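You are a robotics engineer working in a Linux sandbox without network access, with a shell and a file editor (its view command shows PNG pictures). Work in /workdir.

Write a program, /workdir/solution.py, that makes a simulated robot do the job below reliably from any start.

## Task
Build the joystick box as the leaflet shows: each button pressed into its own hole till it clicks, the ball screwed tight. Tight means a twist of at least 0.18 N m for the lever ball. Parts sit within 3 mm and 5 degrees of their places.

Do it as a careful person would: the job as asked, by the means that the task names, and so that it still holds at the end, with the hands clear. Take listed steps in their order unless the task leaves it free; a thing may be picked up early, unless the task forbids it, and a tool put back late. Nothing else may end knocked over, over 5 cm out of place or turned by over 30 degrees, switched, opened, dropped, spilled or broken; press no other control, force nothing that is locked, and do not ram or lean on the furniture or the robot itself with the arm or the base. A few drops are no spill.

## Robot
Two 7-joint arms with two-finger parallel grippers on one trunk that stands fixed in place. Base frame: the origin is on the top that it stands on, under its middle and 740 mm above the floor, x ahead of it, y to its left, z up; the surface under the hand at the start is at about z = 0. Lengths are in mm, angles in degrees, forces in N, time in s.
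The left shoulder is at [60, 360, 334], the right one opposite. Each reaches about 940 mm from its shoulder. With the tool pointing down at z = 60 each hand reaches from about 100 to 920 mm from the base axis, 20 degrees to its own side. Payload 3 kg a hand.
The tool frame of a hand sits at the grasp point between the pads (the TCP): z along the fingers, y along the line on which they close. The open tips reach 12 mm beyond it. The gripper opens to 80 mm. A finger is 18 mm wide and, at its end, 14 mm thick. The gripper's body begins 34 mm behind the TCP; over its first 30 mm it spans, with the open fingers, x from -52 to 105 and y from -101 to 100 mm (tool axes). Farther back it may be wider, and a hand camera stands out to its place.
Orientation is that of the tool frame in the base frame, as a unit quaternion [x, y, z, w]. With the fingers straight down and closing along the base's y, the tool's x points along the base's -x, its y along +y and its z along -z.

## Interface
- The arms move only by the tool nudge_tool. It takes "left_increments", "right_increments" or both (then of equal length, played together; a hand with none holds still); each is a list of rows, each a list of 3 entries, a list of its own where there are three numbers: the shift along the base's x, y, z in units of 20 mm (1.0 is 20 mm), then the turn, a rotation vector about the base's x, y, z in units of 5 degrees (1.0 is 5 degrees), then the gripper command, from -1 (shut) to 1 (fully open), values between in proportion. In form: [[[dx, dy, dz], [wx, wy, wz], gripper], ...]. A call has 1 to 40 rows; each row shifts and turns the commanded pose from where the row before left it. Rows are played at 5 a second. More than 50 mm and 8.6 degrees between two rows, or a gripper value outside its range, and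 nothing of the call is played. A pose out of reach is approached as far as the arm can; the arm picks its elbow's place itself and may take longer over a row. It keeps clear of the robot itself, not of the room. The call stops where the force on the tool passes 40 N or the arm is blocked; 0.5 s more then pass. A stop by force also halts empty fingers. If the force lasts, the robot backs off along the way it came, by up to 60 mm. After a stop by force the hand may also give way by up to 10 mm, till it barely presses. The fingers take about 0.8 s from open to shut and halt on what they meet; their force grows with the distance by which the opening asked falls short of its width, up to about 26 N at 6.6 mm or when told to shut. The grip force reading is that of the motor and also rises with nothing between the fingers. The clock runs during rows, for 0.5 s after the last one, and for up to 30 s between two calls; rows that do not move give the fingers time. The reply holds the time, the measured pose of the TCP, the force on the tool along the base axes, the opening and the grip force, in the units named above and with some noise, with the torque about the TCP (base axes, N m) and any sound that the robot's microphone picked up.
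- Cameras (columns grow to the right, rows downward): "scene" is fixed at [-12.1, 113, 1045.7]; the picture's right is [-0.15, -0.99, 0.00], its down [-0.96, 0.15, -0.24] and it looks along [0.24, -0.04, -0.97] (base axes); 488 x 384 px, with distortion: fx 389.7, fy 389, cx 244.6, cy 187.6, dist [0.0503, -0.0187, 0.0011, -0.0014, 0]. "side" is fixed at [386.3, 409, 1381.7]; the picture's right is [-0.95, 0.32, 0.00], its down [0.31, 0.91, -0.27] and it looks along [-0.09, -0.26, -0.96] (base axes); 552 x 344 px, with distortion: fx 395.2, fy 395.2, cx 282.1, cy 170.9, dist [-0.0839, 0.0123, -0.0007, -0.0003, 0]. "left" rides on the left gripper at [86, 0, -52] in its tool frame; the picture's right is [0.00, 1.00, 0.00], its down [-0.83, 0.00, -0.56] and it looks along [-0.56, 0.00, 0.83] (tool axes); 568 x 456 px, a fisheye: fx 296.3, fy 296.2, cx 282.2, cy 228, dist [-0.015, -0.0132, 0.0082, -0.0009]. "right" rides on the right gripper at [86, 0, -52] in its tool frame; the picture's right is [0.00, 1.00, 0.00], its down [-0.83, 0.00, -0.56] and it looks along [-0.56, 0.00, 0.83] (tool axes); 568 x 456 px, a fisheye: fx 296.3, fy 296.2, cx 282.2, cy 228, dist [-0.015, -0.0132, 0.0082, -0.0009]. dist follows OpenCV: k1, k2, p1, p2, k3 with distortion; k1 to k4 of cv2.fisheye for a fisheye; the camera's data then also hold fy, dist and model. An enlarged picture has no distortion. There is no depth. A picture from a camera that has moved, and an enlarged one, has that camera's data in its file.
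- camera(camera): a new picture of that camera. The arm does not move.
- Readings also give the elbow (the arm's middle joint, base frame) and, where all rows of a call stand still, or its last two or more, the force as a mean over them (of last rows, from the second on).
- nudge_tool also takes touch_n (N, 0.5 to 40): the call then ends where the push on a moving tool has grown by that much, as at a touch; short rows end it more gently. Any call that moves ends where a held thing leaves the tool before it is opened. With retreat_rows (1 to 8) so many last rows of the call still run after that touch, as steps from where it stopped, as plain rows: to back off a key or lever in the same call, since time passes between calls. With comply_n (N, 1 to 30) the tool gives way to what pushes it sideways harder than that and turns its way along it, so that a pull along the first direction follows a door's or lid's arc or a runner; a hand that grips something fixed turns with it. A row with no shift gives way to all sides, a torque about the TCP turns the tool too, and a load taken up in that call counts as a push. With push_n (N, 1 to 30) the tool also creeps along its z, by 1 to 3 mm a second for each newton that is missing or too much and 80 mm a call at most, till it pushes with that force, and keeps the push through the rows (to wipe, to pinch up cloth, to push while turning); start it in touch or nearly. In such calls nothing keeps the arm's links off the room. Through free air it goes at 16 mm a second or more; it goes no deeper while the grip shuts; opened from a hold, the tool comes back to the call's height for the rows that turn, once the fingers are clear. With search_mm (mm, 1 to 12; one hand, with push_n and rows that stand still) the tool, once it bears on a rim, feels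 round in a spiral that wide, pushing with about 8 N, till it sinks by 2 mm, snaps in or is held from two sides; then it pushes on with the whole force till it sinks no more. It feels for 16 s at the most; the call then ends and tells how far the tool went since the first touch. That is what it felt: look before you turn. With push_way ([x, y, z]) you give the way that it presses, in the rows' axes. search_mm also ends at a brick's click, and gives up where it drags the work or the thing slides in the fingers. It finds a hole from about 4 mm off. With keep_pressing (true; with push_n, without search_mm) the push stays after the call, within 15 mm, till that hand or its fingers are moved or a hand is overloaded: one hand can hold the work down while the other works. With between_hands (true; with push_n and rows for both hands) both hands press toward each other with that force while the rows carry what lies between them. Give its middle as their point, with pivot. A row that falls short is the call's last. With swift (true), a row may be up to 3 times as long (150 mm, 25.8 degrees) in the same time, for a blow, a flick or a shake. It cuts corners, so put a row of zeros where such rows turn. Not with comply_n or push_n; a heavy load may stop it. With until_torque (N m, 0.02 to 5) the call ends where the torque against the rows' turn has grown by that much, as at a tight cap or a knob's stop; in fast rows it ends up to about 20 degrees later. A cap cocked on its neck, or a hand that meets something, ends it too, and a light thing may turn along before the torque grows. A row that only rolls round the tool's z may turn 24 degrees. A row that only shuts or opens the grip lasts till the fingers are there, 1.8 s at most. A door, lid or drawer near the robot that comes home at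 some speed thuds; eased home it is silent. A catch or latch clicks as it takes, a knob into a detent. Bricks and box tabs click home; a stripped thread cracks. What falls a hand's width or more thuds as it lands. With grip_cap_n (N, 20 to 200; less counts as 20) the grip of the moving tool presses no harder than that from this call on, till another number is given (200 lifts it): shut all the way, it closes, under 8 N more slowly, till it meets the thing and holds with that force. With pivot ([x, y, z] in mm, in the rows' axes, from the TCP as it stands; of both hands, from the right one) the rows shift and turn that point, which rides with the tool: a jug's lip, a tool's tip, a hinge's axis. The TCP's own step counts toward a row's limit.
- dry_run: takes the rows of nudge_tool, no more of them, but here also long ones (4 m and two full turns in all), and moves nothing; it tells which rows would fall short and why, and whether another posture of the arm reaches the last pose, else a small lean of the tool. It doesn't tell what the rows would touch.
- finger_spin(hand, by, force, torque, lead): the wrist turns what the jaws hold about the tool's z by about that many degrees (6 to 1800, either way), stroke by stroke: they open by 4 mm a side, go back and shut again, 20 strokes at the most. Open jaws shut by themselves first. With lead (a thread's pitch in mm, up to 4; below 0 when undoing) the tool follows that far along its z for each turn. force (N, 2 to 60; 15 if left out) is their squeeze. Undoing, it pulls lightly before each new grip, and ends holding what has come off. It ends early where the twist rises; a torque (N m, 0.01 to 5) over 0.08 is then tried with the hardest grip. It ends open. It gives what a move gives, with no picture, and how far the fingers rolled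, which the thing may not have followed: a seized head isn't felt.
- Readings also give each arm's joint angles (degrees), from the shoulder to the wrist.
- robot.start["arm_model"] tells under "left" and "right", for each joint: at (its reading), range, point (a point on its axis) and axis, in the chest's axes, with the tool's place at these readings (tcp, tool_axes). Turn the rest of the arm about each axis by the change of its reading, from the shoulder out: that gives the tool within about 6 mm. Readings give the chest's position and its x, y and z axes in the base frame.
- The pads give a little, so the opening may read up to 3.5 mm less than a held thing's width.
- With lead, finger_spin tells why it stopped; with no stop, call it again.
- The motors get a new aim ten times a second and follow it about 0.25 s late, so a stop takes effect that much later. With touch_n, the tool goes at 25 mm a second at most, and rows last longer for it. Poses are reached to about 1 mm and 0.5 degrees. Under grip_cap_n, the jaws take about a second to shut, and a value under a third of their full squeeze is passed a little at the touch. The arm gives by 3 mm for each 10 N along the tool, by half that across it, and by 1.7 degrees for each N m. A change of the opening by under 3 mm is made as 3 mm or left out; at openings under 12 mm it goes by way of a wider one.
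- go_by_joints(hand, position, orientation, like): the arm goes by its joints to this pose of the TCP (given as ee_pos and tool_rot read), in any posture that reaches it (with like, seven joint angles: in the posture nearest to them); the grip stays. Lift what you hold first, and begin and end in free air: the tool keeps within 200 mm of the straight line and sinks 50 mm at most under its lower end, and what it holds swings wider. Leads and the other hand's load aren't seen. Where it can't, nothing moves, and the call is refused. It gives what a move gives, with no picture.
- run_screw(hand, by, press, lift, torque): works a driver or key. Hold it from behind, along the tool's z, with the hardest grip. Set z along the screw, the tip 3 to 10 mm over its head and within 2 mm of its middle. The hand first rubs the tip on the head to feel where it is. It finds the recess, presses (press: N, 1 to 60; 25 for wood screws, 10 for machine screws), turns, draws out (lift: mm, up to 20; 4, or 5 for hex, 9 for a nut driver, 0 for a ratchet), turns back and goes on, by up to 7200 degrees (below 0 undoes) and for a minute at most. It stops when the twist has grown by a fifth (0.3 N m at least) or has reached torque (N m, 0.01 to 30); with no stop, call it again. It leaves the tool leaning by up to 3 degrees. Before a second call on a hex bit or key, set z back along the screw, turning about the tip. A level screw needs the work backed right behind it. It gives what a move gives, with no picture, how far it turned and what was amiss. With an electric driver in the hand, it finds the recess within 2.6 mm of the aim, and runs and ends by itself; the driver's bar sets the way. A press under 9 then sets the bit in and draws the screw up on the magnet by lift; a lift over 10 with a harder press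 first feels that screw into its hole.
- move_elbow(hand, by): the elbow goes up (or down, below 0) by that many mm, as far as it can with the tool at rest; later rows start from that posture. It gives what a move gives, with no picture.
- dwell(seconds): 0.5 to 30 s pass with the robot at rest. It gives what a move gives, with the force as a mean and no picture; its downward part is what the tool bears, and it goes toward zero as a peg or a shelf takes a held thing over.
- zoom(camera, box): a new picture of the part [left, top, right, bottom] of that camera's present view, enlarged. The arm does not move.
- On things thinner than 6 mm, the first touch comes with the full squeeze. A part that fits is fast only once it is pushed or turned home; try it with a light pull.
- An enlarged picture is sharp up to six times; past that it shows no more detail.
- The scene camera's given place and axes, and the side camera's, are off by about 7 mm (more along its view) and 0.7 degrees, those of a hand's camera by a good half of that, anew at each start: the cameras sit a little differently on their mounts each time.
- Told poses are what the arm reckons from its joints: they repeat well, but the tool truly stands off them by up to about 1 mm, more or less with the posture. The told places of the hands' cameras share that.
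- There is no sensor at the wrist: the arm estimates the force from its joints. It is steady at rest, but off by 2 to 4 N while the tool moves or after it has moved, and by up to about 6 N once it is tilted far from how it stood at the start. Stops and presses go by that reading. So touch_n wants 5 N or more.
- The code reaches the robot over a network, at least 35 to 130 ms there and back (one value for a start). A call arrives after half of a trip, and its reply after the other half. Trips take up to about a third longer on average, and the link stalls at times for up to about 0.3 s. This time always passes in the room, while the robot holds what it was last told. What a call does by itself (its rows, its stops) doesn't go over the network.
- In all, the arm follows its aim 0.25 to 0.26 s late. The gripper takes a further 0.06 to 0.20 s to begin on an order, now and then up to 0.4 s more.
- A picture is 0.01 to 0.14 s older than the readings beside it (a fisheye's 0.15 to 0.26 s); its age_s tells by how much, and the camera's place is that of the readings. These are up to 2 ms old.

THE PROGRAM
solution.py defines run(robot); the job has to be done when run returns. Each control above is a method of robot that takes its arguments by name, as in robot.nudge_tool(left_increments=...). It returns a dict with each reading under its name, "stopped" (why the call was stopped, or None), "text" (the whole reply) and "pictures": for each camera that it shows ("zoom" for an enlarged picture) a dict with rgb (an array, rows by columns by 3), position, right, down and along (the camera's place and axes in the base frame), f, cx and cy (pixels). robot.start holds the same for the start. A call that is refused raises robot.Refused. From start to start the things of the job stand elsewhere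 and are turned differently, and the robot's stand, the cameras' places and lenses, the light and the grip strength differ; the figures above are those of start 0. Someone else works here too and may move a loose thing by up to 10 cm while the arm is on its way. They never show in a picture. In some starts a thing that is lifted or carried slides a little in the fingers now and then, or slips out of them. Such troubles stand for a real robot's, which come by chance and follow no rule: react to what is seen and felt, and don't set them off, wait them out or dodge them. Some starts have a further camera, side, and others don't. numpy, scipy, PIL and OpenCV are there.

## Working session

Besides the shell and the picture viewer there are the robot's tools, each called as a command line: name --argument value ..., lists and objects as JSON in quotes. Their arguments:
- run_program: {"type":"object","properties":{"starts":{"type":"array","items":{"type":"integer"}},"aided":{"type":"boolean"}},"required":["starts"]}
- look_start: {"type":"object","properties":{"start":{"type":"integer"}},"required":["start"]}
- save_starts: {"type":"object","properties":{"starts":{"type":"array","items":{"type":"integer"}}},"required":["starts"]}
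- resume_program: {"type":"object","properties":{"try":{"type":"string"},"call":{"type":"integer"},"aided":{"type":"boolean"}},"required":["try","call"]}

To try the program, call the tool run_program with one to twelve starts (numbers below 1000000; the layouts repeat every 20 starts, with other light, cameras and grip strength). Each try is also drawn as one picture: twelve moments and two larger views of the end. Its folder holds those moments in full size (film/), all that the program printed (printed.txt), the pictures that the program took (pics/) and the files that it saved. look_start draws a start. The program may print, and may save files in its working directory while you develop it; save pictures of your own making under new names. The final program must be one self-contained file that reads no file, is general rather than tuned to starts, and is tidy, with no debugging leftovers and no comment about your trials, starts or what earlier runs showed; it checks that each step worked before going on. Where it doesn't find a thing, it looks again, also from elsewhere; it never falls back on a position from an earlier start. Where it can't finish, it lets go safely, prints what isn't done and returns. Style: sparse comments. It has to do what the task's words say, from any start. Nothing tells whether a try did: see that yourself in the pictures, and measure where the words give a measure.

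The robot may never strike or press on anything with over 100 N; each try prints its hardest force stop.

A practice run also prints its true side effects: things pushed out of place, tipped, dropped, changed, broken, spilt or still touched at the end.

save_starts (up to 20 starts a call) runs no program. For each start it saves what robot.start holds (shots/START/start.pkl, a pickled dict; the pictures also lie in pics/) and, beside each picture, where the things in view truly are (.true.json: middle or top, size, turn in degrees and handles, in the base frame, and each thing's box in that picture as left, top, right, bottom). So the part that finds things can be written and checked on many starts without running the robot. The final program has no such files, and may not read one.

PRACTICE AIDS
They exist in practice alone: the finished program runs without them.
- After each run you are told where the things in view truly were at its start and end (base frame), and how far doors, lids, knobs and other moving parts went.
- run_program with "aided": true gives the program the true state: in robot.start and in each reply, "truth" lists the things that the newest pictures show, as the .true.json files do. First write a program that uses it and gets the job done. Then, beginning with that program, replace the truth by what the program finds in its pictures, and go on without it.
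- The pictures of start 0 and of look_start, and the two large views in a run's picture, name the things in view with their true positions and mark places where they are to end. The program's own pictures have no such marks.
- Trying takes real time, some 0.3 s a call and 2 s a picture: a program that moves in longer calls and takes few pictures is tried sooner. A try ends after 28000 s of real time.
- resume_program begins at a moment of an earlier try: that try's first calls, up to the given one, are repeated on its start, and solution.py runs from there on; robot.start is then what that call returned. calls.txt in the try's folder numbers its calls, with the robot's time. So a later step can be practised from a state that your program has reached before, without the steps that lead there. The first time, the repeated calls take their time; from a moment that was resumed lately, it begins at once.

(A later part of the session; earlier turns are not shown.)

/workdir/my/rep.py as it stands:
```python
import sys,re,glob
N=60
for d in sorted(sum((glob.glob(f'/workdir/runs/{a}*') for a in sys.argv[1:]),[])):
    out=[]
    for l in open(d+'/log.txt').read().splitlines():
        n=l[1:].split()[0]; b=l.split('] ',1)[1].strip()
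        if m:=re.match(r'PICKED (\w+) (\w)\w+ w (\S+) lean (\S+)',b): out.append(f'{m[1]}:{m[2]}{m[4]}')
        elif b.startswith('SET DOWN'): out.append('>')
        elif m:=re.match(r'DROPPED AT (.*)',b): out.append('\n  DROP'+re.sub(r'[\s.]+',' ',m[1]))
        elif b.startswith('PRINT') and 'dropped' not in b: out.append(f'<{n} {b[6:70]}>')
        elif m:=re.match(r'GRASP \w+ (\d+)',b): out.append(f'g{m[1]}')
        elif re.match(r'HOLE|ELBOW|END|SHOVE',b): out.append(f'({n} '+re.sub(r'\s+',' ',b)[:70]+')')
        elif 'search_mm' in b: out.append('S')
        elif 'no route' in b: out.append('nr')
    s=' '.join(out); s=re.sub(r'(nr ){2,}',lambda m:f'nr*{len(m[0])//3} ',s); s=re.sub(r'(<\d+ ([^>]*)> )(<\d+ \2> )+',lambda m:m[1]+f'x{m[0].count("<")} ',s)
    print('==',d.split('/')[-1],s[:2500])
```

run_program --starts '[800,801,802,803,804,805,806,807,808,814]' --aided true

```text
start 800: the program ran to its end; ended at 818 s after 667 calls; force stops 1, the hardest at 47 N; side effects: none; picture: runs/045_start800/film.png
truly, at the start (base frame, mm): shaft sleeve middle [448.0, 341.0, 25.0], turned 175.0 degrees; dust washer middle [325.0, 361.0, 22.0], turned 90.0 degrees; large red arcade button middle [227.0, -95.0, 24.0], turned -146.0 degrees; large yellow arcade button middle [409.0, -63.0, 24.0], turned -78.0 degrees; large green arcade button middle [262.0, -32.0, 24.0], turned 108.0 degrees; large blue arcade button middle [430.0, -226.0, 24.0], turned -93.0 degrees; large white arcade button middle [113.0, -128.0, 15.0], turned 81.0 degrees; large orange arcade button middle [487.0, -134.0, 24.0], turned -144.0 degrees; small teal arcade button middle [317.0, -281.0, 13.0], turned 169.0 degrees; small purple arcade button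 middle [524.0, -57.0, 24.0], turned -83.0 degrees; lever ball middle [348.0, 472.0, 26.0], turned 154.0 degrees; joystick box leaflet middle [650.0, 135.0, 133.0], turned -90.0 degrees; joystick case middle [385.0, 135.0, 55.0], turned -90.0 degrees; grey project board middle [375.0, 135.0, 5.0], turned -90.0 degrees; peg rest middle [325.0, 395.0, 17.0], turned -90.0 degrees
truly, at the end (base frame, mm): shaft sleeve middle [372.0, 222.0, 75.0], turned 163.0 degrees; dust washer middle [373.0, 222.0, 60.0], turned 88.0 degrees; large red arcade button middle [389.0, 130.0, 54.0], turned -153.0 degrees; large yellow arcade button middle [401.0, 88.0, 54.0], turned -76.0 degrees; large green arcade button middle [397.0, 46.0, 54.0], turned 113.0 degrees; large blue arcade button middle [345.0, 130.0, 54.0], turned -19.0 degrees; large white arcade button middle [357.0, 88.0, 54.0], turned -133.0 degrees; large orange arcade button middle [353.0, 46.0, 54.0], turned 174.0 degrees; small teal arcade button middle [442.0, 179.0, 54.0], turned 52.0 degrees; small purple arcade button middle [443.0, 139.0, 54.0], turned -130.0 degrees; lever ball middle [372.0, 222.0, 107.0], turned 11.0 degrees

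start 801: the program ran to its end; ended at 922 s after 722 calls; force stops 0; side effects: none; picture: runs/045_start801/film.png
truly, at the start (base frame, mm): shaft sleeve middle [516.0, 91.0, 25.0], turned 170.0 degrees; dust washer middle [325.0, 311.0, 22.0], turned 90.0 degrees; large red arcade button middle [210.0, -262.0, 15.0], turned 150.0 degrees; large yellow arcade button middle [440.0, -162.0, 24.0], turned -165.0 degrees; large green arcade button middle [177.0, 11.0, 15.0], turned 27.0 degrees; large blue arcade button middle [433.0, -342.0, 16.0], turned -168.0 degrees; large white arcade button middle [227.0, -206.0, 24.0], turned 78.0 degrees; large orange arcade button middle [257.0, -345.0, 16.0], turned -166.0 degrees; small teal arcade button middle [314.0, -171.0, 24.0], turned 160.0 degrees; small purple arcade button middle [512.0, 16.0, 24.0], turned -107.0 degrees; lever ball middle [363.0, 412.0, 26.0], turned -70.0 degrees; joystick box leaflet middle [648.0, 114.0, 133.0], turned -92.0 degrees; joystick case middle [385.0, 85.0, 55.0], turned -90.0 degrees; grey project board middle [375.0, 85.0, 5.0], turned -90.0 degrees; peg rest middle [325.0, 345.0, 17.0], turned -90.0 degrees
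truly, at the end (base frame, mm): shaft sleeve middle [372.0, 171.0, 75.0], turned -125.0 degrees; dust washer middle [372.0, 170.0, 60.0], turned 80.0 degrees; large red arcade button middle [389.0, 79.0, 54.0], turned 153.0 degrees; large yellow arcade button middle [401.0, 37.0, 54.0], turned -154.0 degrees; large green arcade button middle [397.0, -5.0, 54.0], turned 34.0 degrees; large blue arcade button middle [345.0, 79.0, 54.0], turned -37.0 degrees; large white arcade button middle [357.0, 37.0, 54.0], turned 150.0 degrees; large orange arcade button middle [353.0, -5.0, 54.0], turned -143.0 degrees; small teal arcade button middle [443.0, 127.0, 54.0], turned 168.0 degrees; small purple arcade button middle [443.0, 87.0, 54.0], turned -147.0 degrees; lever ball middle [372.0, 171.0, 107.0], turned -107.0 degrees
the orange part slipped out of the fingers

start 802: the program ran to its end; ended at 898 s after 671 calls; force stops 0; side effects: none; picture: runs/045_start802/film.png
truly, at the start (base frame, mm): shaft sleeve middle [492.0, 142.0, 25.0], turned -13.0 degrees; dust washer middle [325.0, 311.0, 22.0], turned 90.0 degrees; large red arcade button middle [138.0, -215.0, 15.0], turned 88.0 degrees; large yellow arcade button middle [484.0, -222.0, 24.0], turned 144.0 degrees; large green arcade button middle [183.0, 151.0, 15.0], turned -155.0 degrees; large blue arcade button middle [383.0, -243.0, 24.0], turned -16.0 degrees; large white arcade button middle [229.0, -127.0, 24.0], turned 19.0 degrees; large orange arcade button middle [331.0, -392.0, 15.0], turned -38.0 degrees; small teal arcade button middle [349.0, -100.0, 24.0], turned -21.0 degrees; small purple arcade button middle [508.0, -119.0, 24.0], turned -158.0 degrees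; lever ball middle [370.0, 455.0, 26.0], turned 135.0 degrees; joystick box leaflet middle [647.0, 78.0, 133.0], turned -90.0 degrees; peg rest middle [325.0, 345.0, 17.0], turned -90.0 degrees; joystick case middle [385.0, 85.0, 55.0], turned -90.0 degrees; grey project board middle [375.0, 85.0, 5.0], turned -90.0 degrees
truly, at the end (base frame, mm): shaft sleeve middle [375.0, 173.0, 75.0], turned -87.0 degrees; dust washer middle [375.0, 173.0, 60.0], turned 80.0 degrees; large red arcade button middle [390.0, 82.0, 54.0], turned 114.0 degrees; large yellow arcade button middle [402.0, 40.0, 54.0], turned 152.0 degrees; large green arcade button middle [398.0, -2.0, 54.0], turned 166.0 degrees; large blue arcade button middle [346.0, 82.0, 54.0], turned -29.0 degrees; large white arcade button middle [358.0, 40.0, 54.0], turned 92.0 degrees; large orange arcade button middle [354.0, -2.0, 54.0], turned 5.0 degrees; small teal arcade button middle [444.0, 130.0, 54.0], turned -14.0 degrees; small purple arcade button middle [444.0, 90.0, 54.0], turned -133.0 degrees; lever ball middle [374.0, 174.0, 107.0], turned 88.0 degrees
the yellow part slipped out of the fingers

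start 803: the program ran to its end; ended at 1068 s after 842 calls; force stops 0; side effects: none; picture: runs/045_start803/film.png
truly, at the start (base frame, mm): shaft sleeve middle [505.0, 216.0, 25.0], turned 128.0 degrees; dust washer middle [325.0, 311.0, 22.0], turned 90.0 degrees; large red arcade button middle [198.0, -265.0, 15.0], turned -46.0 degrees; large yellow arcade button middle [402.0, -281.0, 24.0], turned 164.0 degrees; large green arcade button middle [176.0, -37.0, 15.0], turned -112.0 degrees; large blue arcade button middle [331.0, -175.0, 24.0], turned 1.0 degrees; large white arcade button middle [116.0, -164.0, 15.0], turned 163.0 degrees; large orange arcade button middle [332.0, -339.0, 15.0], turned 44.0 degrees; small teal arcade button middle [492.0, -244.0, 24.0], turned -8.0 degrees; small purple arcade button middle [520.0, -6.0, 24.0], turned -116.0 degrees; lever ball middle [383.0, 389.0, 26.0], turned -13.0 degrees; joystick box leaflet middle [650.0, 85.0, 133.0], turned -90.0 degrees; joystick case middle [385.0, 85.0, 55.0], turned -90.0 degrees; peg rest middle [325.0, 345.0, 17.0], turned -90.0 degrees; grey project board middle [375.0, 85.0, 5.0], turned -90.0 degrees
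truly, at the end (base frame, mm): shaft sleeve middle [374.0, 173.0, 75.0], turned 74.0 degrees; dust washer middle [374.0, 172.0, 60.0], turned 80.0 degrees; large red arcade button middle [390.0, 81.0, 54.0], turned -40.0 degrees; large yellow arcade button middle [402.0, 39.0, 54.0], turned 167.0 degrees; large green arcade button middle [398.0, -3.0, 54.0], turned -70.0 degrees; large blue arcade button middle [346.0, 81.0, 54.0], turned -41.0 degrees; large white arcade button middle [358.0, 39.0, 54.0], turned 151.0 degrees; large orange arcade button middle [354.0, -3.0, 54.0], turned 26.0 degrees; small teal arcade button middle [444.0, 129.0, 54.0], turned 10.0 degrees; small purple arcade button middle [444.0, 89.0, 54.0], turned -57.0 degrees; lever ball middle [374.0, 173.0, 107.0], turned 29.0 degrees
the white part slipped out of the fingers
the ball part slipped out of the fingers

start 804: the program ran to its end; ended at 901 s after 726 calls; force stops 0; side effects: none; picture: runs/045_start804/film.png
truly, at the start (base frame, mm): shaft sleeve middle [434.0, 355.0, 25.0], turned 110.0 degrees; dust washer middle [275.0, 361.0, 22.0], turned 90.0 degrees; large red arcade button middle [248.0, -225.0, 24.0], turned -15.0 degrees; large yellow arcade button middle [442.0, -101.0, 24.0], turned 140.0 degrees; large green arcade button middle [197.0, 5.0, 24.0], turned -168.0 degrees; large blue arcade button middle [367.0, -185.0, 24.0], turned -64.0 degrees; large white arcade button middle [145.0, -215.0, 15.0], turned 167.0 degrees; large orange arcade button middle [352.0, -244.0, 24.0], turned 178.0 degrees; small teal arcade button middle [446.0, -177.0, 24.0], turned 38.0 degrees; small purple arcade button middle [377.0,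 -49.0, 24.0], turned -45.0 degrees; lever ball middle [298.0, 477.0, 26.0], turned -164.0 degrees; joystick box leaflet middle [593.0, 160.0, 133.0], turned -91.0 degrees; peg rest middle [275.0, 395.0, 17.0], turned -90.0 degrees; joystick case middle [335.0, 135.0, 55.0], turned -90.0 degrees; grey project board middle [325.0, 135.0, 5.0], turned -90.0 degrees
truly, at the end (base frame, mm): shaft sleeve middle [324.0, 222.0, 75.0], turned 175.0 degrees; dust washer middle [324.0, 223.0, 60.0], turned 91.0 degrees; large red arcade button middle [340.0, 131.0, 54.0], turned -19.0 degrees; large yellow arcade button middle [352.0, 89.0, 54.0], turned 149.0 degrees; large green arcade button middle [348.0, 47.0, 54.0], turned -161.0 degrees; large blue arcade button middle [296.0, 131.0, 54.0], turned -105.0 degrees; large white arcade button middle [308.0, 89.0, 54.0], turned -90.0 degrees; large orange arcade button middle [304.0, 47.0, 54.0], turned 152.0 degrees; small teal arcade button middle [394.0, 179.0, 54.0], turned 46.0 degrees; small purple arcade button middle [394.0, 139.0, 54.0], turned -47.0 degrees; lever ball middle [324.0, 223.0, 107.0], turned 91.0 degrees

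start 805: the program ran to its end; ended at 1080 s after 811 calls; force stops 0; side effects: none; picture: runs/045_start805/film.png
truly, at the start (base frame, mm): shaft sleeve middle [459.0, 311.0, 25.0], turned 154.0 degrees; dust washer middle [325.0, 311.0, 22.0], turned 90.0 degrees; large red arcade button middle [194.0, -145.0, 16.0], turned 57.0 degrees; large yellow arcade button middle [440.0, -343.0, 16.0], turned -172.0 degrees; large green arcade button middle [210.0, -26.0, 19.0], turned 100.0 degrees; large blue arcade button middle [466.0, -179.0, 24.0], turned -169.0 degrees; large white arcade button middle [231.0, -271.0, 24.0], turned -82.0 degrees; large orange arcade button middle [459.0, -243.0, 24.0], turned -26.0 degrees; small teal arcade button middle [520.0, -197.0, 24.0], turned -86.0 degrees; small purple arcade button middle [454.0, -103.0, 24.0], turned 81.0 degrees; lever ball middle [490.0, 361.0, 26.0], turned -60.0 degrees; joystick box leaflet middle [646.0, 88.0, 133.0], turned -91.0 degrees; joystick case middle [385.0, 85.0, 55.0], turned -90.0 degrees; grey project board middle [375.0, 85.0, 5.0], turned -90.0 degrees; peg rest middle [325.0, 345.0, 17.0], turned -90.0 degrees
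truly, at the end (base frame, mm): shaft sleeve middle [374.0, 170.0, 75.0], turned 146.0 degrees; dust washer middle [374.0, 170.0, 60.0], turned 78.0 degrees; large red arcade button middle [390.0, 79.0, 54.0], turned -143.0 degrees; large yellow arcade button middle [402.0, 37.0, 54.0], turned 129.0 degrees; large green arcade button middle [399.0, -5.0, 54.0], turned 175.0 degrees; large blue arcade button middle [346.0, 78.0, 54.0], turned 137.0 degrees; large white arcade button middle [358.0, 36.0, 54.0], turned -1.0 degrees; large orange arcade button middle [355.0, -6.0, 54.0], turned -46.0 degrees; small teal arcade button middle [444.0, 127.0, 54.0], turned -37.0 degrees; small purple arcade button middle [444.0, 87.0, 54.0], turned 95.0 degrees; lever ball middle [374.0, 171.0, 107.0], turned -93.0 degrees
the purple part is no longer where it was seen
the white part slipped out of the fingers

start 806: the program ran to its end; ended at 971 s after 805 calls; force stops 0; side effects: none; picture: runs/045_start806/film.png
truly, at the start (base frame, mm): shaft sleeve middle [519.0, 55.0, 25.0], turned 80.0 degrees; dust washer middle [325.0, 211.0, 22.0], turned 90.0 degrees; large red arcade button middle [248.0, -399.0, 24.0], turned -180.0 degrees; large yellow arcade button middle [365.0, -403.0, 24.0], turned -41.0 degrees; large green arcade button middle [155.0, -122.0, 15.0], turned 83.0 degrees; large blue arcade button middle [336.0, -265.0, 24.0], turned -119.0 degrees; large white arcade button middle [108.0, -232.0, 15.0], turned 30.0 degrees; large orange arcade button middle [480.0, -339.0, 24.0], turned 81.0 degrees; small teal arcade button middle [518.0, -269.0, 24.0], turned 78.0 degrees; small purple arcade button middle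 [512.0, -79.0, 24.0], turned -70.0 degrees; lever ball middle [424.0, 333.0, 26.0], turned -70.0 degrees; joystick box leaflet middle [656.0, -27.0, 133.0], turned -90.0 degrees; joystick case middle [385.0, -15.0, 55.0], turned -90.0 degrees; grey project board middle [375.0, -15.0, 5.0], turned -90.0 degrees; peg rest middle [325.0, 245.0, 17.0], turned -90.0 degrees
truly, at the end (base frame, mm): shaft sleeve middle [374.0, 73.0, 75.0], turned 40.0 degrees; dust washer middle [374.0, 73.0, 60.0], turned 98.0 degrees; large red arcade button middle [390.0, -19.0, 54.0], turned -165.0 degrees; large yellow arcade button middle [402.0, -61.0, 54.0], turned 31.0 degrees; large green arcade button middle [398.0, -103.0, 54.0], turned 131.0 degrees; large blue arcade button middle [346.0, -19.0, 54.0], turned -158.0 degrees; large white arcade button middle [358.0, -61.0, 54.0], turned 76.0 degrees; large orange arcade button middle [354.0, -103.0, 54.0], turned 78.0 degrees; small teal arcade button middle [444.0, 29.0, 54.0], turned 100.0 degrees; small purple arcade button middle [444.0, -11.0, 54.0], turned -21.0 degrees; lever ball middle [374.0, 73.0, 107.0], turned -94.0 degrees
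the red part was not gripped

start 807: the program ran to its end; ended at 1059 s after 769 calls; force stops 0; side effects: none; picture: runs/045_start807/film.png
truly, at the start (base frame, mm): shaft sleeve middle [480.0, 247.0, 25.0], turned -84.0 degrees; dust washer middle [325.0, 311.0, 22.0], turned 90.0 degrees; large red arcade button middle [194.0, -153.0, 16.0], turned -108.0 degrees; large yellow arcade button middle [283.0, -342.0, 15.0], turned 109.0 degrees; large green arcade button middle [235.0, 178.0, 24.0], turned -65.0 degrees; large blue arcade button middle [405.0, -232.0, 24.0], turned -5.0 degrees; large white arcade button middle [195.0, -259.0, 16.0], turned -105.0 degrees; large orange arcade button middle [353.0, -196.0, 24.0], turned 109.0 degrees; small teal arcade button middle [338.0, -340.0, 15.0], turned -40.0 degrees; small purple arcade button middle [487.0, -117.0, 24.0], turned 47.0 degrees; lever ball middle [365.0, 451.0, 26.0], turned -131.0 degrees; joystick box leaflet middle [641.0, 95.0, 133.0], turned -90.0 degrees; joystick case middle [385.0, 85.0, 55.0], turned -90.0 degrees; peg rest middle [325.0, 345.0, 17.0], turned -90.0 degrees; grey project board middle [375.0, 85.0, 5.0], turned -90.0 degrees
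truly, at the end (base frame, mm): shaft sleeve middle [374.0, 173.0, 75.0], turned 177.0 degrees; dust washer middle [374.0, 172.0, 60.0], turned 90.0 degrees; large red arcade button middle [390.0, 81.0, 54.0], turned -51.0 degrees; large yellow arcade button middle [402.0, 39.0, 54.0], turned 138.0 degrees; large green arcade button middle [398.0, -3.0, 54.0], turned -100.0 degrees; large blue arcade button middle [346.0, 81.0, 54.0], turned 50.0 degrees; large white arcade button middle [358.0, 39.0, 54.0], turned -52.0 degrees; large orange arcade button middle [354.0, -3.0, 54.0], turned 79.0 degrees; small teal arcade button middle [444.0, 129.0, 54.0], turned -13.0 degrees; small purple arcade button middle [444.0, 89.0, 54.0], turned 55.0 degrees; lever ball middle [374.0, 173.0, 107.0], turned 179.0 degrees
the orange part is no longer where it was seen

start 808: the program ran to its end; ended at 824 s after 629 calls; force stops 0; side effects: none; picture: runs/045_start808/film.png
truly, at the start (base frame, mm): shaft sleeve middle [474.0, 269.0, 25.0], turned 5.0 degrees; dust washer middle [325.0, 311.0, 22.0], turned 90.0 degrees; large red arcade button middle [264.0, -302.0, 24.0], turned -85.0 degrees; large yellow arcade button middle [439.0, -148.0, 24.0], turned -93.0 degrees; large green arcade button middle [238.0, -65.0, 24.0], turned 73.0 degrees; large blue arcade button middle [386.0, -162.0, 24.0], turned -116.0 degrees; large white arcade button middle [90.0, -137.0, 15.0], turned 2.0 degrees; large orange arcade button middle [494.0, -222.0, 24.0], turned 34.0 degrees; small teal arcade button middle [452.0, -290.0, 24.0], turned 120.0 degrees; small purple arcade button middle [519.0, 76.0, 24.0], turned -109.0 degrees; lever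 ball middle [397.0, 304.0, 26.0], turned -163.0 degrees; joystick box leaflet middle [650.0, 85.0, 133.0], turned -90.0 degrees; joystick case middle [385.0, 85.0, 55.0], turned -90.0 degrees; grey project board middle [375.0, 85.0, 5.0], turned -90.0 degrees; peg rest middle [325.0, 345.0, 17.0], turned -90.0 degrees
truly, at the end (base frame, mm): shaft sleeve middle [374.0, 173.0, 75.0], turned 5.0 degrees; dust washer middle [373.0, 172.0, 60.0], turned 78.0 degrees; large red arcade button middle [390.0, 81.0, 54.0], turned -96.0 degrees; large yellow arcade button middle [402.0, 39.0, 54.0], turned -76.0 degrees; large green arcade button middle [398.0, -3.0, 54.0], turned 80.0 degrees; large blue arcade button middle [346.0, 81.0, 54.0], turned -163.0 degrees; large white arcade button middle [358.0, 39.0, 54.0], turned 130.0 degrees; large orange arcade button middle [354.0, -3.0, 54.0], turned 13.0 degrees; small teal arcade button middle [444.0, 129.0, 54.0], turned 138.0 degrees; small purple arcade button middle [444.0, 89.0, 54.0], turned -52.0 degrees; lever ball middle [374.0, 173.0, 107.0], turned 176.0 degrees

start 814: the program ran to its end; ended at 1116 s after 850 calls; force stops 0; side effects: none; picture: runs/045_start814/film.png
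truly, at the start (base frame, mm): shaft sleeve middle [464.0, 206.0, 25.0], turned 114.0 degrees; dust washer middle [275.0, 311.0, 22.0], turned 90.0 degrees; large red arcade button middle [148.0, -269.0, 16.0], turned -53.0 degrees; large yellow arcade button middle [446.0, -216.0, 24.0], turned 131.0 degrees; large green arcade button middle [185.0, 72.0, 24.0], turned -92.0 degrees; large blue arcade button middle [278.0, -209.0, 24.0], turned 14.0 degrees; large white arcade button middle [67.0, -170.0, 15.0], turned 139.0 degrees; large orange arcade button middle [345.0, -257.0, 24.0], turned 22.0 degrees; small teal arcade button middle [242.0, -353.0, 13.0], turned 42.0 degrees; small purple arcade button middle [437.0, -143.0, 24.0], turned 167.0 degrees; lever ball middle [290.0, 436.0, 26.0], turned 65.0 degrees; joystick box leaflet middle [589.0, 99.0, 133.0], turned -90.0 degrees; joystick case middle [335.0, 85.0, 55.0], turned -90.0 degrees; peg rest middle [275.0, 345.0, 17.0], turned -90.0 degrees; grey project board middle [325.0, 85.0, 5.0], turned -90.0 degrees
truly, at the end (base frame, mm): shaft sleeve middle [322.0, 170.0, 75.0], turned 70.0 degrees; dust washer middle [322.0, 170.0, 60.0], turned 88.0 degrees; large red arcade button middle [338.0, 78.0, 54.0], turned -105.0 degrees; large yellow arcade button middle [351.0, 36.0, 54.0], turned 128.0 degrees; large green arcade button middle [347.0, -6.0, 54.0], turned -127.0 degrees; large blue arcade button middle [294.0, 78.0, 54.0], turned -24.0 degrees; large white arcade button middle [307.0, 36.0, 54.0], turned 101.0 degrees; large orange arcade button middle [303.0, -6.0, 54.0], turned 1.0 degrees; small teal arcade button middle [392.0, 127.0, 54.0], turned 137.0 degrees; small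 purple arcade button middle [392.0, 87.0, 54.0], turned 179.0 degrees; lever ball middle [321.0, 170.0, 107.0], turned 23.0 degrees
```

```bash
cd /workdir && python3 my/rep.py 045 | cut -c1-420; grep -B7 -A5 "passed its limit" runs/045_start800/log.txt | cut -c1-250; grep -B5 -A8 "not gripped" runs/045_start806/log.txt | cut -c1-200
```

```text
== 045_start800 g17 teal:l65 > g0 teal:l-0 g1 purple:l-0 g0 red:l0 g0 yellow:l-0 S g0 green:l-0 g1 blue:l0 g2 white:l-5 g0 orange:l0 g0 sleeve:l-0 g4 washer:r5 S g5 ball:l-0 (667 END 11 cpu 52 mem 233)
== 045_start801 g1 teal:l-0 g1 purple:l-0 g0 red:l0 g0 yellow:l0 g1 green:l-0 g13 blue:r60 > g0 blue:r-0 g1 white:l-0 g19 orange:l-100 <516 the orange part slipped out of the fingers> g1 orange:r0 g2 sleeve:r5 g2 washer:r5 S g10 ball:l10 > g0 ball:l0 (722 END 11 cpu 106 mem 266)
== 045_start802 g0 teal:r0 g0 purple:r0 g2 red:l-5 g1 yellow:r-0 <289 the yellow part slipped out of the fingers> g0 yellow:r-0 g1 green:r-0 g1 blue:r5 g1 white:l0 g4 orange:r20 g4 sleeve:l5 g2 washer:r5 S g3 ball:l0 (671 END 11 cpu 74 mem 263)
== 045_start803 g0 teal:r0 g1 purple:r0 g1 red:l-0 g1 yellow:l-0 g1 green:l0 g0 blue:l0 g1 white:l-0 <422 the white part slipped out of the fingers> g20 white:l160 > nr g12 white:r-35 > g0 white:r-0 g2 orange:l-0 g1 sleeve:l0 g2 washer:r5 g3 ball:l0 <745 the ball part slipped out of the fingers> g11 ball:l-15 (788 HOLE [-2.8 0. -9.6] tilt 68 69) > g0 ball:l0 (842 END 11 cpu 108 mem 278)
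== 045_start804 g0 teal:r-0 g0 purple:r-0 g1 red:l-0 g0 yellow:l-0 g0 green:l0 g0 blue:l-0 g1 white:l-0 g0 orange:l-0 g6 sleeve:r-10 g4 washer:r-0 g20 ball:l15 > g2 ball:r0 (726 END 11 cpu 115 mem 241)
== 045_start805 g0 teal:r0 g0 <165 the purple part is no longer where it was seen> g0 purple:r-0 g18 red:l-80 > g14 red:l60 > g0 red:l0 g13 yellow:r60 > g1 yellow:l0 g1 green:l-5 g0 blue:l-0 g0 white:l-0 <558 the white part slipped out of the fingers> g0 white:l-0 g1 orange:r-0 g1 sleeve:l0 g2 washer:r5 S g1 ball:l-0 (811 END 11 cpu 185 mem 275)
== 045_start806 g0 teal:r0 g1 purple:r0 g6 <249 the red part was not gripped> g3 red:l0 g3 yellow:r10 g2 green:l0 g0 blue:l0 (524 ELBOW left [ 57.6 24.7 24.9 128.6 16.3 20.5 -66.7] gap -3) g4 white:l-20 g1 orange:r-0 g2 sleeve:l5 g2 washer:r0 S g1 ball:l0 S (805 END 11 cpu 81 mem 246)
== 045_start807 g2 teal:l-0 g0 purple:l0 g17 red:l-80 > g11 red:l-35 > g0 red:l0 g2 yellow:l0 g1 green:r0 g0 blue:r0 g18 white:l-90 > g11 white:l-35 > g0 white:l0 g0 <569 the orange part is no longer where it was seen> g1 orange:l0 g2 sleeve:l0 g2 washer:r5 g3 ball:l0 S (769 END 11 cpu 136 mem 245)
== 045_start808 g0 teal:r0 S g1 purple:r-0 g2 red:l-5 g0 yellow:l0 g0 green:l0 g0 blue:l-0 g3 white:l-10 g1 orange:r0 g1 sleeve:l-0 g2 washer:r5 g2 ball:l0 S (629 END 11 cpu 57 mem 228)
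== 045_start814 g21 teal:l-90 > g17 teal:l-80 > g12 teal:l-40 > g0 teal:l0 g0 purple:l0 g29 red:l128 > g12 red:l55 > g0 red:l-0 g1 yellow:l-0 g1 green:r-0 g1 blue:l0 g3 white:l-15 g0 orange:l-0 g1 sleeve:l-0 g3 washer:r5 S g13 ball:l30 > g0 ball:l-0 (850 END 11 cpu 155 mem 248)
[294 311]      nudge_tool {'touch_n': 10} [409.2, -63.0, 36.8] F [-0.6, -0.5, -0.3] w 45.8 None  []
[294 311]     settled [ 0.2  0.5 -0.2] aim [0. 0. 0.] rot [-0.   0.2 -0.4]
[297 316] PICKED yellow left w 32.6 lean -0 q [ 51.6  21.2  -1.1 127.6   1.2  31.2 -44.9]
[303 319]   held [-0.5 -0.  12.9] -> [-0.1 -0.  12.3] lean -0.0 -> 0.3 sup 0.74 err [ 0.3 -0.4  0.5] tilt 0.4 0
[303 319]   case [385.3 134.1  59. ] -0.2 sup 0.93 err [ 0.3 -0.9]
[308 325]     settled [-0.7 -0.5  0.3] aim [-0.1 -0.2  0.1] rot [-0.3  0.2 -0.2]
[309 326]      nudge_tool {'touch_n': 12} [400.6, 87.6, 86.9] F [-0.3, -1.0, -0.4] w 32.6 None stopped in row 5 (left hand): TOUCH; the commanded p []
[310 330]      nudge_tool {'push_n': 6, 'search_mm': 4, 'push_way': [0, 0, -1]} [401.3, 88.0, 71.5] F [0.2, 0.6, -0.6] w 32.6 None stopped in row 3 (left hand): the force on the tool passed its limit at 47 N (th [[0.7, 0.9, -15.1]]
[313 332]   over seat 1.4932876559572321 0.81 true [-0.1  1.   1. ] 0
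[320 337]     settled [ 0.4  0.5 -0.1] aim [0. 0. 0.] rot [-0.2 -0.3 -0.2]
[321 339]      nudge_tool {'touch_n': 6} [401.7, 88.1, 82.9] F [-0.5, -0.3, 0.7] w 0.0 None stopped in row 8 (left hand): TOUCH; the commanded p []
[322 341]      nudge_tool {'touch_n': 30} [401.7, 87.6, 82.7] F [-3.1, 1.7, 11.4] w 0.0 None  []
[323 342]      nudge_tool {'touch_n': 30} [401.8, 87.8, 82.6] F [-4.3, 0.8, 16.0] w 0.0 None  []
[215 228]      nudge_tool {'touch_n': 30} [442.8, -10.6, 80.7] F [-5.1, -6.6, 21.2] w 0.0 snap  []
[242 256] GRASP red 6
[244 258]   examine red like [ 248.2 -399.2   24. ] tilt 0 sup 0.84 err [ 0.2 -0.2  0. ] 0
[246 262]      nudge_tool {'touch_n': 10} [248.6, -398.4, 36.5] F [0.5, 1.1, 1.9] w 46.0 None  []
[246 262]     settled [-0.2  0.2 -0.4] aim [0. 0. 0.] rot [ 0.3  0.1 -0.1]
[249 267] PRINT the red part was not gripped
[269 285]   examine washer  [324.8 210.4  16.8] tilt 9 sup 0.84 err [-0.2 -0.6 -5.2] 0
[269 285]   examine white  [325.8 215.8  29.6] tilt 168 sup 0.29 err [217.8 447.8  14.6] 0
[270 285]   examine ball  [424.9 333.1  24.9] tilt 0 sup 0.82 err [ 0.9  0.1 -1.1] 0
[270 285]   examine red  [423.8 332.2  24. ] tilt 0 sup 0.65 err [130.8 704.2   0. ] 0
[271 285]   examine green  [ 153.8 -121.9   15. ] tilt 0 sup 0.63 err [-1.2  0.1  0. ] 0
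[272 285]   examine sleeve  [519.  54.  25.] tilt 0 sup 0.81 err [ 0. -1.  0.] 0
[273 285]   examine white  [330.9 221.5  29.6] tilt 167 sup 0.18 err [222.9 453.5  14.6] 0
[274 285]   examine white  [324.3 223.4  30.1] tilt 163 sup 0.21 err [216.3 455.4  15.1] 0
```

```bash
cd /workdir && python3 my/build.py && python3 my/check.py && grep -n "open(\|pickle\|truth\|start [0-9]\|TODO\|print(" solution.py; grep -n "#" solution.py; cat src/b_shapes.py src/c_view.py; md5sum solution.py; cp solution.py my/final_v1.py
```

```text
undefined set() unused {'run', 'button'}
methods unused []
long [] 1841 lines
1115:    def in_the_open(height, reach):
1121:    return [Pose(np.r_[pose.p[:2], max(150, pose.p[2])], pose.R), Pose(in_the_open(160, 340), pose.R),
1122:            Pose(in_the_open(260, 400), pose.R), Pose(in_the_open(280, 430), turn(swing(pose.axis, -UP)) @ pose.R)]
1240:def way_into_open(scene, arms, name, part, direction):
1261:        distance = way_into_open(scene, arms, name, part, direction)
1804:                print(trouble)
1839:        print(trouble)
1840:        print("not done:", ", ".join(name for name in STEPS if name not in job.scene.fitted))
17:# The kit, in mm. Places on the case are from the middle of its top.
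319:        # Blur mixes light, so an edge is placed in linear light.
435:# The room, from the middle of the board.
1003:LEANS = range(-25, 51, 5)  # that the hand can take close to the table
1011:    grips: tuple  # places along the part's axis
1012:    backs: tuple  # how far behind that place the TCP may stay
1013:    fitting_leans: tuple  # of the tool against the part's axis
1014:    standing_tilt: float  # it comes to stand if it is let go with no more than this
1015:    entry: float  # heights over the seat: where it meets the case or the lever,
1016:    inside: float  # where it is surely guided,
1017:    releases: tuple  # and where it may be let go
1338:# Viewpoints over the table: place, yaw and pitch of the left and of the right hand.
1349:# N m, with a margin over 0.18 because the arm only estimates the twist.
1362:    # Getting about
1401:    # Finding things
1420:                # Until the camera is calibrated, the known height of the case tells its own.
1587:    # Handling parts
1700:            if name == "ball":  # it goes on by only a little, so a small slide in the fingers would mislead
1726:        if self.has_rolled:  # only a ball that has stood on its foot is straight enough for the thread


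ORIGIN = Pose(np.zeros(3), np.eye(3))
CAMERA = Pose(np.array([86.0, 0, -52]), np.array([[0, 1, 0], [-0.8267, 0, -0.5626], [-0.5626, 0, 0.8267]]).T)


def pose_along(place, axis):
    return Pose(place, turn(swing(UP, axis + [1e-6, 0, 0])))


def circle(centre, radius, count):
    """Points and tangents of a circle about the z axis."""
    a = np.linspace(0, 2 * np.pi, count, endpoint=False)
    radial = np.c_[np.cos(a), np.sin(a), 0 * a]
    return np.hstack([centre + radius * radial, np.cross(UP, radial)])


def segment(start, end, spacing):
    start, end = np.asarray(start, float), np.asarray(end, float)
    count = max(1, round(np.linalg.norm(end - start) / spacing))
    points = start + (np.arange(count)[:, None] + 0.5) / count * (end - start)
    return np.hstack([points, np.tile(unit(end - start), (count, 1))])


def rectangle(half, spacing, middle=(0, 0)):
    corners = np.array([[1, 1, 0], [-1, 1, 0], [-1, -1, 0], [1, -1, 0]]) * [*half, 0] + [*middle, 0]
    return np.vstack([segment(corners[i - 1], corners[i], spacing) for i in range(4)])


def box_gap(points, low, high):
    beyond = np.maximum(np.subtract(low, points), points - high)
    return np.linalg.norm(np.maximum(beyond, 0), axis=-1) + np.minimum(beyond.max(-1), 0)


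def cylinder_gap(points, radius, low, high):
    flat = np.stack([np.hypot(points[..., 0], points[..., 1]), points[..., 2]], -1)
    return box_gap(flat, [-radius, low], [radius, high])


def box_hides(frame, low, high, eye, points):
    eye = frame.into(eye)
    ray = frame.into(points) - eye + 1e-9
    a, b = (low - eye) / ray, (high - eye) / ray
    enter, leave = np.minimum(a, b).max(-1), np.maximum(a, b).min(-1)
    return (enter < leave) & (enter < 1) & (leave > 0)


class Turned:
    """A part that is round about its z axis, given as (height, radius) corners from foot to top."""

    def __init__(self, corners, bore=0.0, creases=(0, 1), middle=None):
        self.corners = np.array(corners, float)
        self.half_height = middle or self.corners[-1, 0] / 2
        self.corners[:, 0] -= self.half_height
        self.radius, self.bore = self.corners[:, 1].max(), bore
        self.half_size = np.array([self.radius, self.radius, self.half_height])
        closed = np.vstack([[-self.half_height, 0], self.corners, [self.half_height, 0]])
        normals = np.diff(closed, axis=0)[:, ::-1] * [-1, 1]
        self.rims = [(circle(UP * z, r, max(24, round(2.5 * r))), None if i in creases else normals[i:i + 2])
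                     for i, (z, r) in enumerate(self.corners)]
        self.rims += [(circle(UP * z, bore, 24), None) for z in self.corners[[0, -1], 0] if bore]
        levels = np.r_[self.corners[:, 0], np.linspace(-self.half_height, self.half_height, 7)[1:-1]]
        self.skin = np.vstack([circle(UP * z, np.interp(z, *self.corners.T), 24) for z in levels])[:, :3]

    def contours(self, eye):
        lines = []
        for rim, normals in self.rims:
            if normals is not None:
                sight = eye - rim[:, :3]
                facing = np.c_[sight[:, 2], (sight * np.cross(rim[:, 3:], UP)).sum(1)] @ normals.T
                rim = rim[facing.prod(1) < 0]
            lines.append(rim)
        for (z0, r0), (z1, r1) in zip(self.corners, self.corners[1:]):
            if r0 == r1 < np.hypot(*eye[:2]):
                aside = np.degrees(np.arccos(r0 / np.hypot(*eye[:2])))
                for bearing in heading(eye) + np.array([aside, -aside]):
                    point = turn(UP * bearing)[:, 0] * r0
                    lines.append(segment(point + UP * z0, point + UP * z1, 2))
        return lines

    def outline(self, eye):
        """The edges seen from eye, as points and tangents."""
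        edges = np.vstack(self.contours(eye))
        points = edges[:, None, :3]
        probes = points + unit(eye - points) * np.geomspace(0.5, 45, 22)[:, None]
        r = np.hypot(probes[..., 0], probes[..., 1])
        solid = (r < np.interp(probes[..., 2], *self.corners.T, left=0, right=0) - 0.12) & (r > self.bore + 0.12)
        return edges[~solid.any(1)]


class Ball(Turned):
    """A sphere with a flat foot and a threaded hole in it."""

    def __init__(self, radius, foot):
        z = np.linspace(-foot, radius, 12)
        super().__init__(np.c_[z + foot, np.sqrt(radius ** 2 - z ** 2)], middle=foot)
        self.radius = radius

    def contours(self, eye):
        back = self.radius ** 2 / np.linalg.norm(eye)
        ring = circle(UP * back, np.sqrt(self.radius ** 2 - back ** 2), 90)
        ring = (ring.reshape(-1, 3) @ turn(swing(UP, eye)).T).reshape(-1, 6)
        return [ring[ring[:, 2] > -self.half_height]]


def button(hole):
    body, flange, cap = hole - 0.3, hole + 1.9, hole - 2.7
    return Turned([(0, body - 1.2), (2, body), (20, body), (20.01, flange), (25.4, flange), (26.1, flange - 0.6),
                   (26.11, cap), (28.2, cap), (29.3, cap - 1.1), (30, 1)], creases=(0, 2, 3, 6))


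def hole_radius(name):
    return 12.0 if name in SMALL_BUTTONS else 15.0


SHAPES = {name: button(hole_radius(name)) for name in HOLES}
SHAPES["sleeve"] = Turned([(0, 7), (32, 7)], bore=5)
SHAPES["washer"] = Turned([(0, 18.85), (2, 18.85)], bore=7.65)
SHAPES["ball"] = Ball(17.5, 15.5)

BADGE, BADGE_RADIUS = np.array([31.5, 68.7, 0.0]), 8.6
LEAFLET_SLOPE, LEAFLET_LENGTH, LEAFLET_HALF_WIDTH = turn([0, -60, 0]), 308.0, 210.5
PANEL_MIDDLE, PANEL_HALF = (51.0, -135.2), np.array([34.2, 56.8])


def case_edges(filled=()):
    holes = [circle(np.r_[place, 0], hole_radius(name), 32) for name, place in HOLES.items()
             if name not in filled]
    return np.vstack([rectangle(CASE_HALF, 5), circle(BADGE, BADGE_RADIUS, 32), *holes])


def on_leaflet(edges):
    """From the sheet's plane (x up the slope, y across) to the frame at the leaflet's foot."""
    return (edges.reshape(-1, 3) @ LEAFLET_SLOPE.T).reshape(edges.shape)


def hand_boxes(opening):
    """The hand in the tool frame: two pads, their stems, the body and the camera."""
    half = opening / 2
    finger = [((-9, half, -9), (9, half + 14, 12)), ((-10, half + 2, -20), (10, half + 26, -4)),
              ((-10, half + 12, -34), (10, half + 40, -14))]
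    boxes = [(np.minimum(np.multiply(a, m), np.multiply(b, m)), np.maximum(np.multiply(a, m), np.multiply(b, m)))
             for a, b in finger for m in ((1, 1, 1), (1, -1, 1))]
    body = [((-24, -102, -110), (24, 102, -34)), ((-32, -60, -105), (32, 60, -50)),
            ((-52, -20, -86), (-24, 20, -43))]
    return boxes + [tuple(np.array(box, float)) for box in body]


CAMERA_BOXES = [((68, -16, -72), (105, 16, -34)), ((24, -12, -90), (80, 12, -60))]


def tones(light):
    """Brightness and two colour differences, with colour counting for more than shade."""
    mix = np.float32([[0.33, 0.33, 0.33], [1.2, -1.2, 0], [0, -1.2, 1.2]])
    return (light + 0.001) ** 0.35 @ mix.T


class View:
    """A picture of a hand camera, with the pose of the tool that carried it."""

    def __init__(self, picture, tcp, mount, opening):
        self.rgb = picture["rgb"]
        self.light = cv2.GaussianBlur((self.rgb / np.float32(255)) ** 2.2, (0, 0), 0.9)
        self.focal = np.array([picture["f"], picture.get("fy", picture["f"])])
        self.centre = np.array([picture["cx"], picture["cy"]])
        self.dist = picture["dist"] if picture.get("model") == "fisheye" else None
        told = np.array([picture["right"], picture["down"], picture["along"]]).T
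        self.tool = Pose(tcp, Rotation.from_matrix(told @ CAMERA.R.T).as_matrix())
        self.screens = [(self.tool, low - 0.7, high + 0.7) for low, high in hand_boxes(opening)]
        self.set_mount(mount)

    def set_mount(self, mount):
        self.eye = self.tool @ CAMERA.nudged(mount)

    def project(self, points):
        q = self.eye.into(points)
        if self.dist is None:
            flat = q[..., :2] / np.maximum(q[..., 2:], 1e-3)
        else:
            r = np.linalg.norm(q[..., :2], axis=-1, keepdims=True) + 1e-9
            theta = np.minimum(np.arctan2(r, q[..., 2:]), 1.4)
            bend = 1 + sum(k * theta ** (2 * i + 2) for i, k in enumerate(self.dist))
            flat = q[..., :2] / r * theta * bend
        return flat * self.focal + self.centre

    def scale(self, point):
        """Pixels to the millimetre at a point."""
        depth = self.eye.into(point)
        return self.focal[0] / max(depth[2] if self.dist is None else np.linalg.norm(depth), 1)

    def sees(self, points, screens=()):
        pixels, size = self.project(points), np.array(self.rgb.shape[1::-1])
        seen = np.all((pixels >= 3) & (pixels <= size - 4), axis=-1)
        if self.dist is not None:
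            seen &= np.linalg.norm(pixels - self.centre, axis=-1) < 0.51 * size[0]
        for screen in (*self.screens, *screens):
            seen &= ~box_hides(*screen, self.eye.p, points)
        return seen

    def sample(self, pixels):
        pixels = pixels.astype(np.float32)
        return cv2.remap(self.light, pixels[..., 0], pixels[..., 1], cv2.INTER_LINEAR,
                         borderMode=cv2.BORDER_REPLICATE)

    def colours(self, points):
        return self.sample(self.project(points)) ** (1 / 2.2)

    def edges_near(self, points, tangents, reach):
        """The strongest edge within reach mm across each point: pixel, normal and a weight from 0 to 1."""
        pixels = self.project(points)
        along = unit(self.project(points + 0.05 * tangents) - pixels)
        normal = np.c_[along[:, 1], -along[:, 0]]
        span = max(1.5, reach * self.scale(points.mean(0)))
        steps = np.arange(-np.ceil(span) - 3, np.ceil(span) + 3.1, 0.5)
        line = pixels[:, None] + normal[:, None] * steps[:, None]
        lines = np.array([self.sample(line + along[:, None] * side) for side in (-3, -1, 1, 3)])
        profile = lines.mean(0)
        slopes = gaussian_filter1d(tones(lines), 1.5, axis=2, order=1)
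        slope = np.linalg.norm(slopes.mean(0), axis=-1)
        grain = np.sqrt(slopes.var(0).sum(-1).mean(1, keepdims=True))
        inner = slope[:, 1:-1]
        peaks = (inner >= slope[:, :-2]) & (inner >= slope[:, 2:]) & (np.abs(steps[1:-1]) <= span)
        strength = peaks * inner ** 4 / (inner ** 4 + (1.8 * grain) ** 4 + 0.002 ** 4)
        best = (strength * inner ** 0.5 * np.exp(-(steps[1:-1] / span) ** 2)).argmax(1)
        # Blur mixes light, so an edge is placed in linear light.
        rise = (gaussian_filter1d(profile, 1.0, axis=1, order=1) ** 2).sum(-1) ** 2 + 1e-30
        offset = steps[best + 1]
        for _ in range(2):
            pull = rise * np.exp(-((steps - offset[:, None]) / 1.5) ** 2)
            offset = np.clip(pull @ steps / pull.sum(1), steps[best + 1] - 1.5, steps[best + 1] + 1.5)
        return pixels + normal * offset[:, None], normal, strength[np.arange(len(best)), best]


class Match:
    """Edges of a model, paired with those found in a view."""

    def __init__(self, view, pose, edges, reach, screens=()):
        seen = view.sees(pose.out(edges[:, :3]), screens)
        self.view, self.points, self.share = view, edges[seen, :3], seen.mean()
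        self.found, self.normal, self.weight = np.zeros((0, 2)), np.zeros((0, 2)), np.zeros(0)
        self.scale = view.scale(pose.p)
        if seen.any():
            self.found, self.normal, self.weight = view.edges_near(
                pose.out(self.points), edges[seen, 3:] @ pose.R.T, reach)

    def misses(self, pose):
        """How far each edge lies off, in mm."""
        return ((self.view.project(pose.out(self.points)) - self.found) * self.normal).sum(1) / self.scale

    def support(self, pose, within):
        return (self.weight * np.exp(-(self.misses(pose) / within) ** 2)).sum() / (len(self.weight) + 8)


def robust_step(misses, weight, doubts, x, reach):
    """Moves x so that the misses shrink, outliers aside, and the doubts (in sigmas) stay small."""
    def both(x):
        return np.concatenate([misses(x), doubts(x)])

    value = both(x)
    slopes = np.array([both(x + 0.02 * e) - value for e in np.eye(len(x))]).T / 0.02
    step, count = np.zeros(len(x)), len(weight)
    for _ in range(6):
        left = (value + slopes @ step)[:count]
        trust = weight / (1 + (3 * left / reach) ** 2) ** 2 / (0.3 + reach / 2) ** 2
        weighted = slopes.T * np.r_[trust, np.ones(len(value) - count)]
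        step = np.linalg.solve(weighted @ slopes + 1e-4 * np.eye(len(x)), -weighted @ value)
    return x + step


def level_pose(x):
    return Pose(np.array(x[:3], float), turn(UP * x[3]))


def fit_level(views, edges, pose, reaches, screens=(), leeway=0.3):
    """Fits a flat model that lies level, about at the given height. Gives its pose and the support for it."""
    x = np.r_[pose.p, heading(pose.R[:, 0])]
    for reach in reaches:
        matches = [Match(view, level_pose(x), edges, reach, screens) for view in views]
        x = robust_step(lambda x: np.concatenate([m.misses(level_pose(x)) for m in matches]),
                        np.concatenate([m.weight for m in matches]),
                        lambda x: [(x[2] - pose.p[2]) / leeway], x, reach)
    return level_pose(x), max(m.support(level_pose(x), reaches[-1]) for m in matches)


def ground_grid(height, step):
    x, y = np.meshgrid(np.arange(0, 760, step), np.arange(-700, 800, step), indexing="ij")
    return np.stack([x, y, np.full(x.shape, height)], -1).astype(float)


def find_case(view, filled=(), leeway=0.3):
    """Matches a sketch of the case's top at every heading and fits the best guesses."""
    step, half = 4, 44
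    grid = ground_grid(CASE_TOP, step)
    seen = view.sees(grid)
    colour = view.colours(grid)
    colour /= np.median(colour[seen], axis=0)
    darkness = 1 - np.minimum(colour.mean(-1), 1)
    violet = np.clip((colour[..., 2] - colour[..., 1]) / (colour.mean(-1) + 0.1), -0.5, 0.3)
    image = np.dstack([darkness, 2 * violet]) * seen[..., None]
    image = cv2.copyMakeBorder(image.astype(np.float32), *[half] * 4, cv2.BORDER_CONSTANT)
    span = np.arange(-half, half + 1) * step
    flat = np.dstack(np.meshgrid(span, span, indexing="ij"))
    guesses = []
    for yaw in range(-90, 90, 4):
        outside = box_gap(flat @ turn(UP * yaw)[:2, :2], -CASE_HALF, CASE_HALF)
        sketch = 1.0 * ((outside > -40) & (outside < 0)) - 1.3 * ((outside >= 0) & (outside < 22))
        score = cv2.matchTemplate(image, np.dstack([sketch] * 2).astype(np.float32), cv2.TM_CCORR)
        guesses.append((score.max(), yaw, grid[np.unravel_index(score.argmax(), score.shape)]))
    guesses.sort(key=lambda guess: -guess[0])
    fits = [fit_level([view], case_edges(filled), Pose(place, turn(UP * (yaw + flip))),
                      (14, 10, 6, 4, 2.5, 2), leeway=leeway)
            for _, yaw, place in guesses[:3] for flip in (0, 180)]
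    return max(fits, key=lambda fit: fit[1])


def case_in_camera(view):
    """The pose of the case in the frame of a camera that is not calibrated yet, and the support for it."""
    case, x = find_case(view, leeway=10)[0], np.zeros(6)
    for reach in (4, 3, 2, 1.5, 1, 1):
        match = Match(view, case.nudged(x), case_edges(), reach)
        x = robust_step(lambda x: match.misses(case.nudged(x)), match.weight, lambda x: x / 50, x, reach)
    return view.eye.inverse() @ case.nudged(x), match.support(case.nudged(x), 1)


def fit_mount(sightings):
    """Finds how a camera sits on its hand from pairs of the tool's pose and the case's pose in the camera.
    Also gives the pose of the case, and whether the sightings agree."""
    def misses(x):
        case, seen = level_pose(x), [tool @ CAMERA.nudged(x[4:]) @ sighted for tool, sighted in sightings]
        return np.r_[(x[2] - CASE_TOP) / 0.3, x[4:7] / 10, x[7:],
                     np.ravel([((pose.p - case.p) / 0.5, turn_between(case.R, pose.R) / 0.15) for pose in seen])]

    first = sightings[0][0] @ CAMERA @ sightings[0][1]
    fit = least_squares(misses, np.r_[first.p, heading(first.R[:, 0]), np.zeros(6)])
    return fit.x[4:], level_pose(fit.x), np.abs(fit.fun).max() < 4
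340e9e1df2d24226b35e88b62ccf328a  solution.py
```

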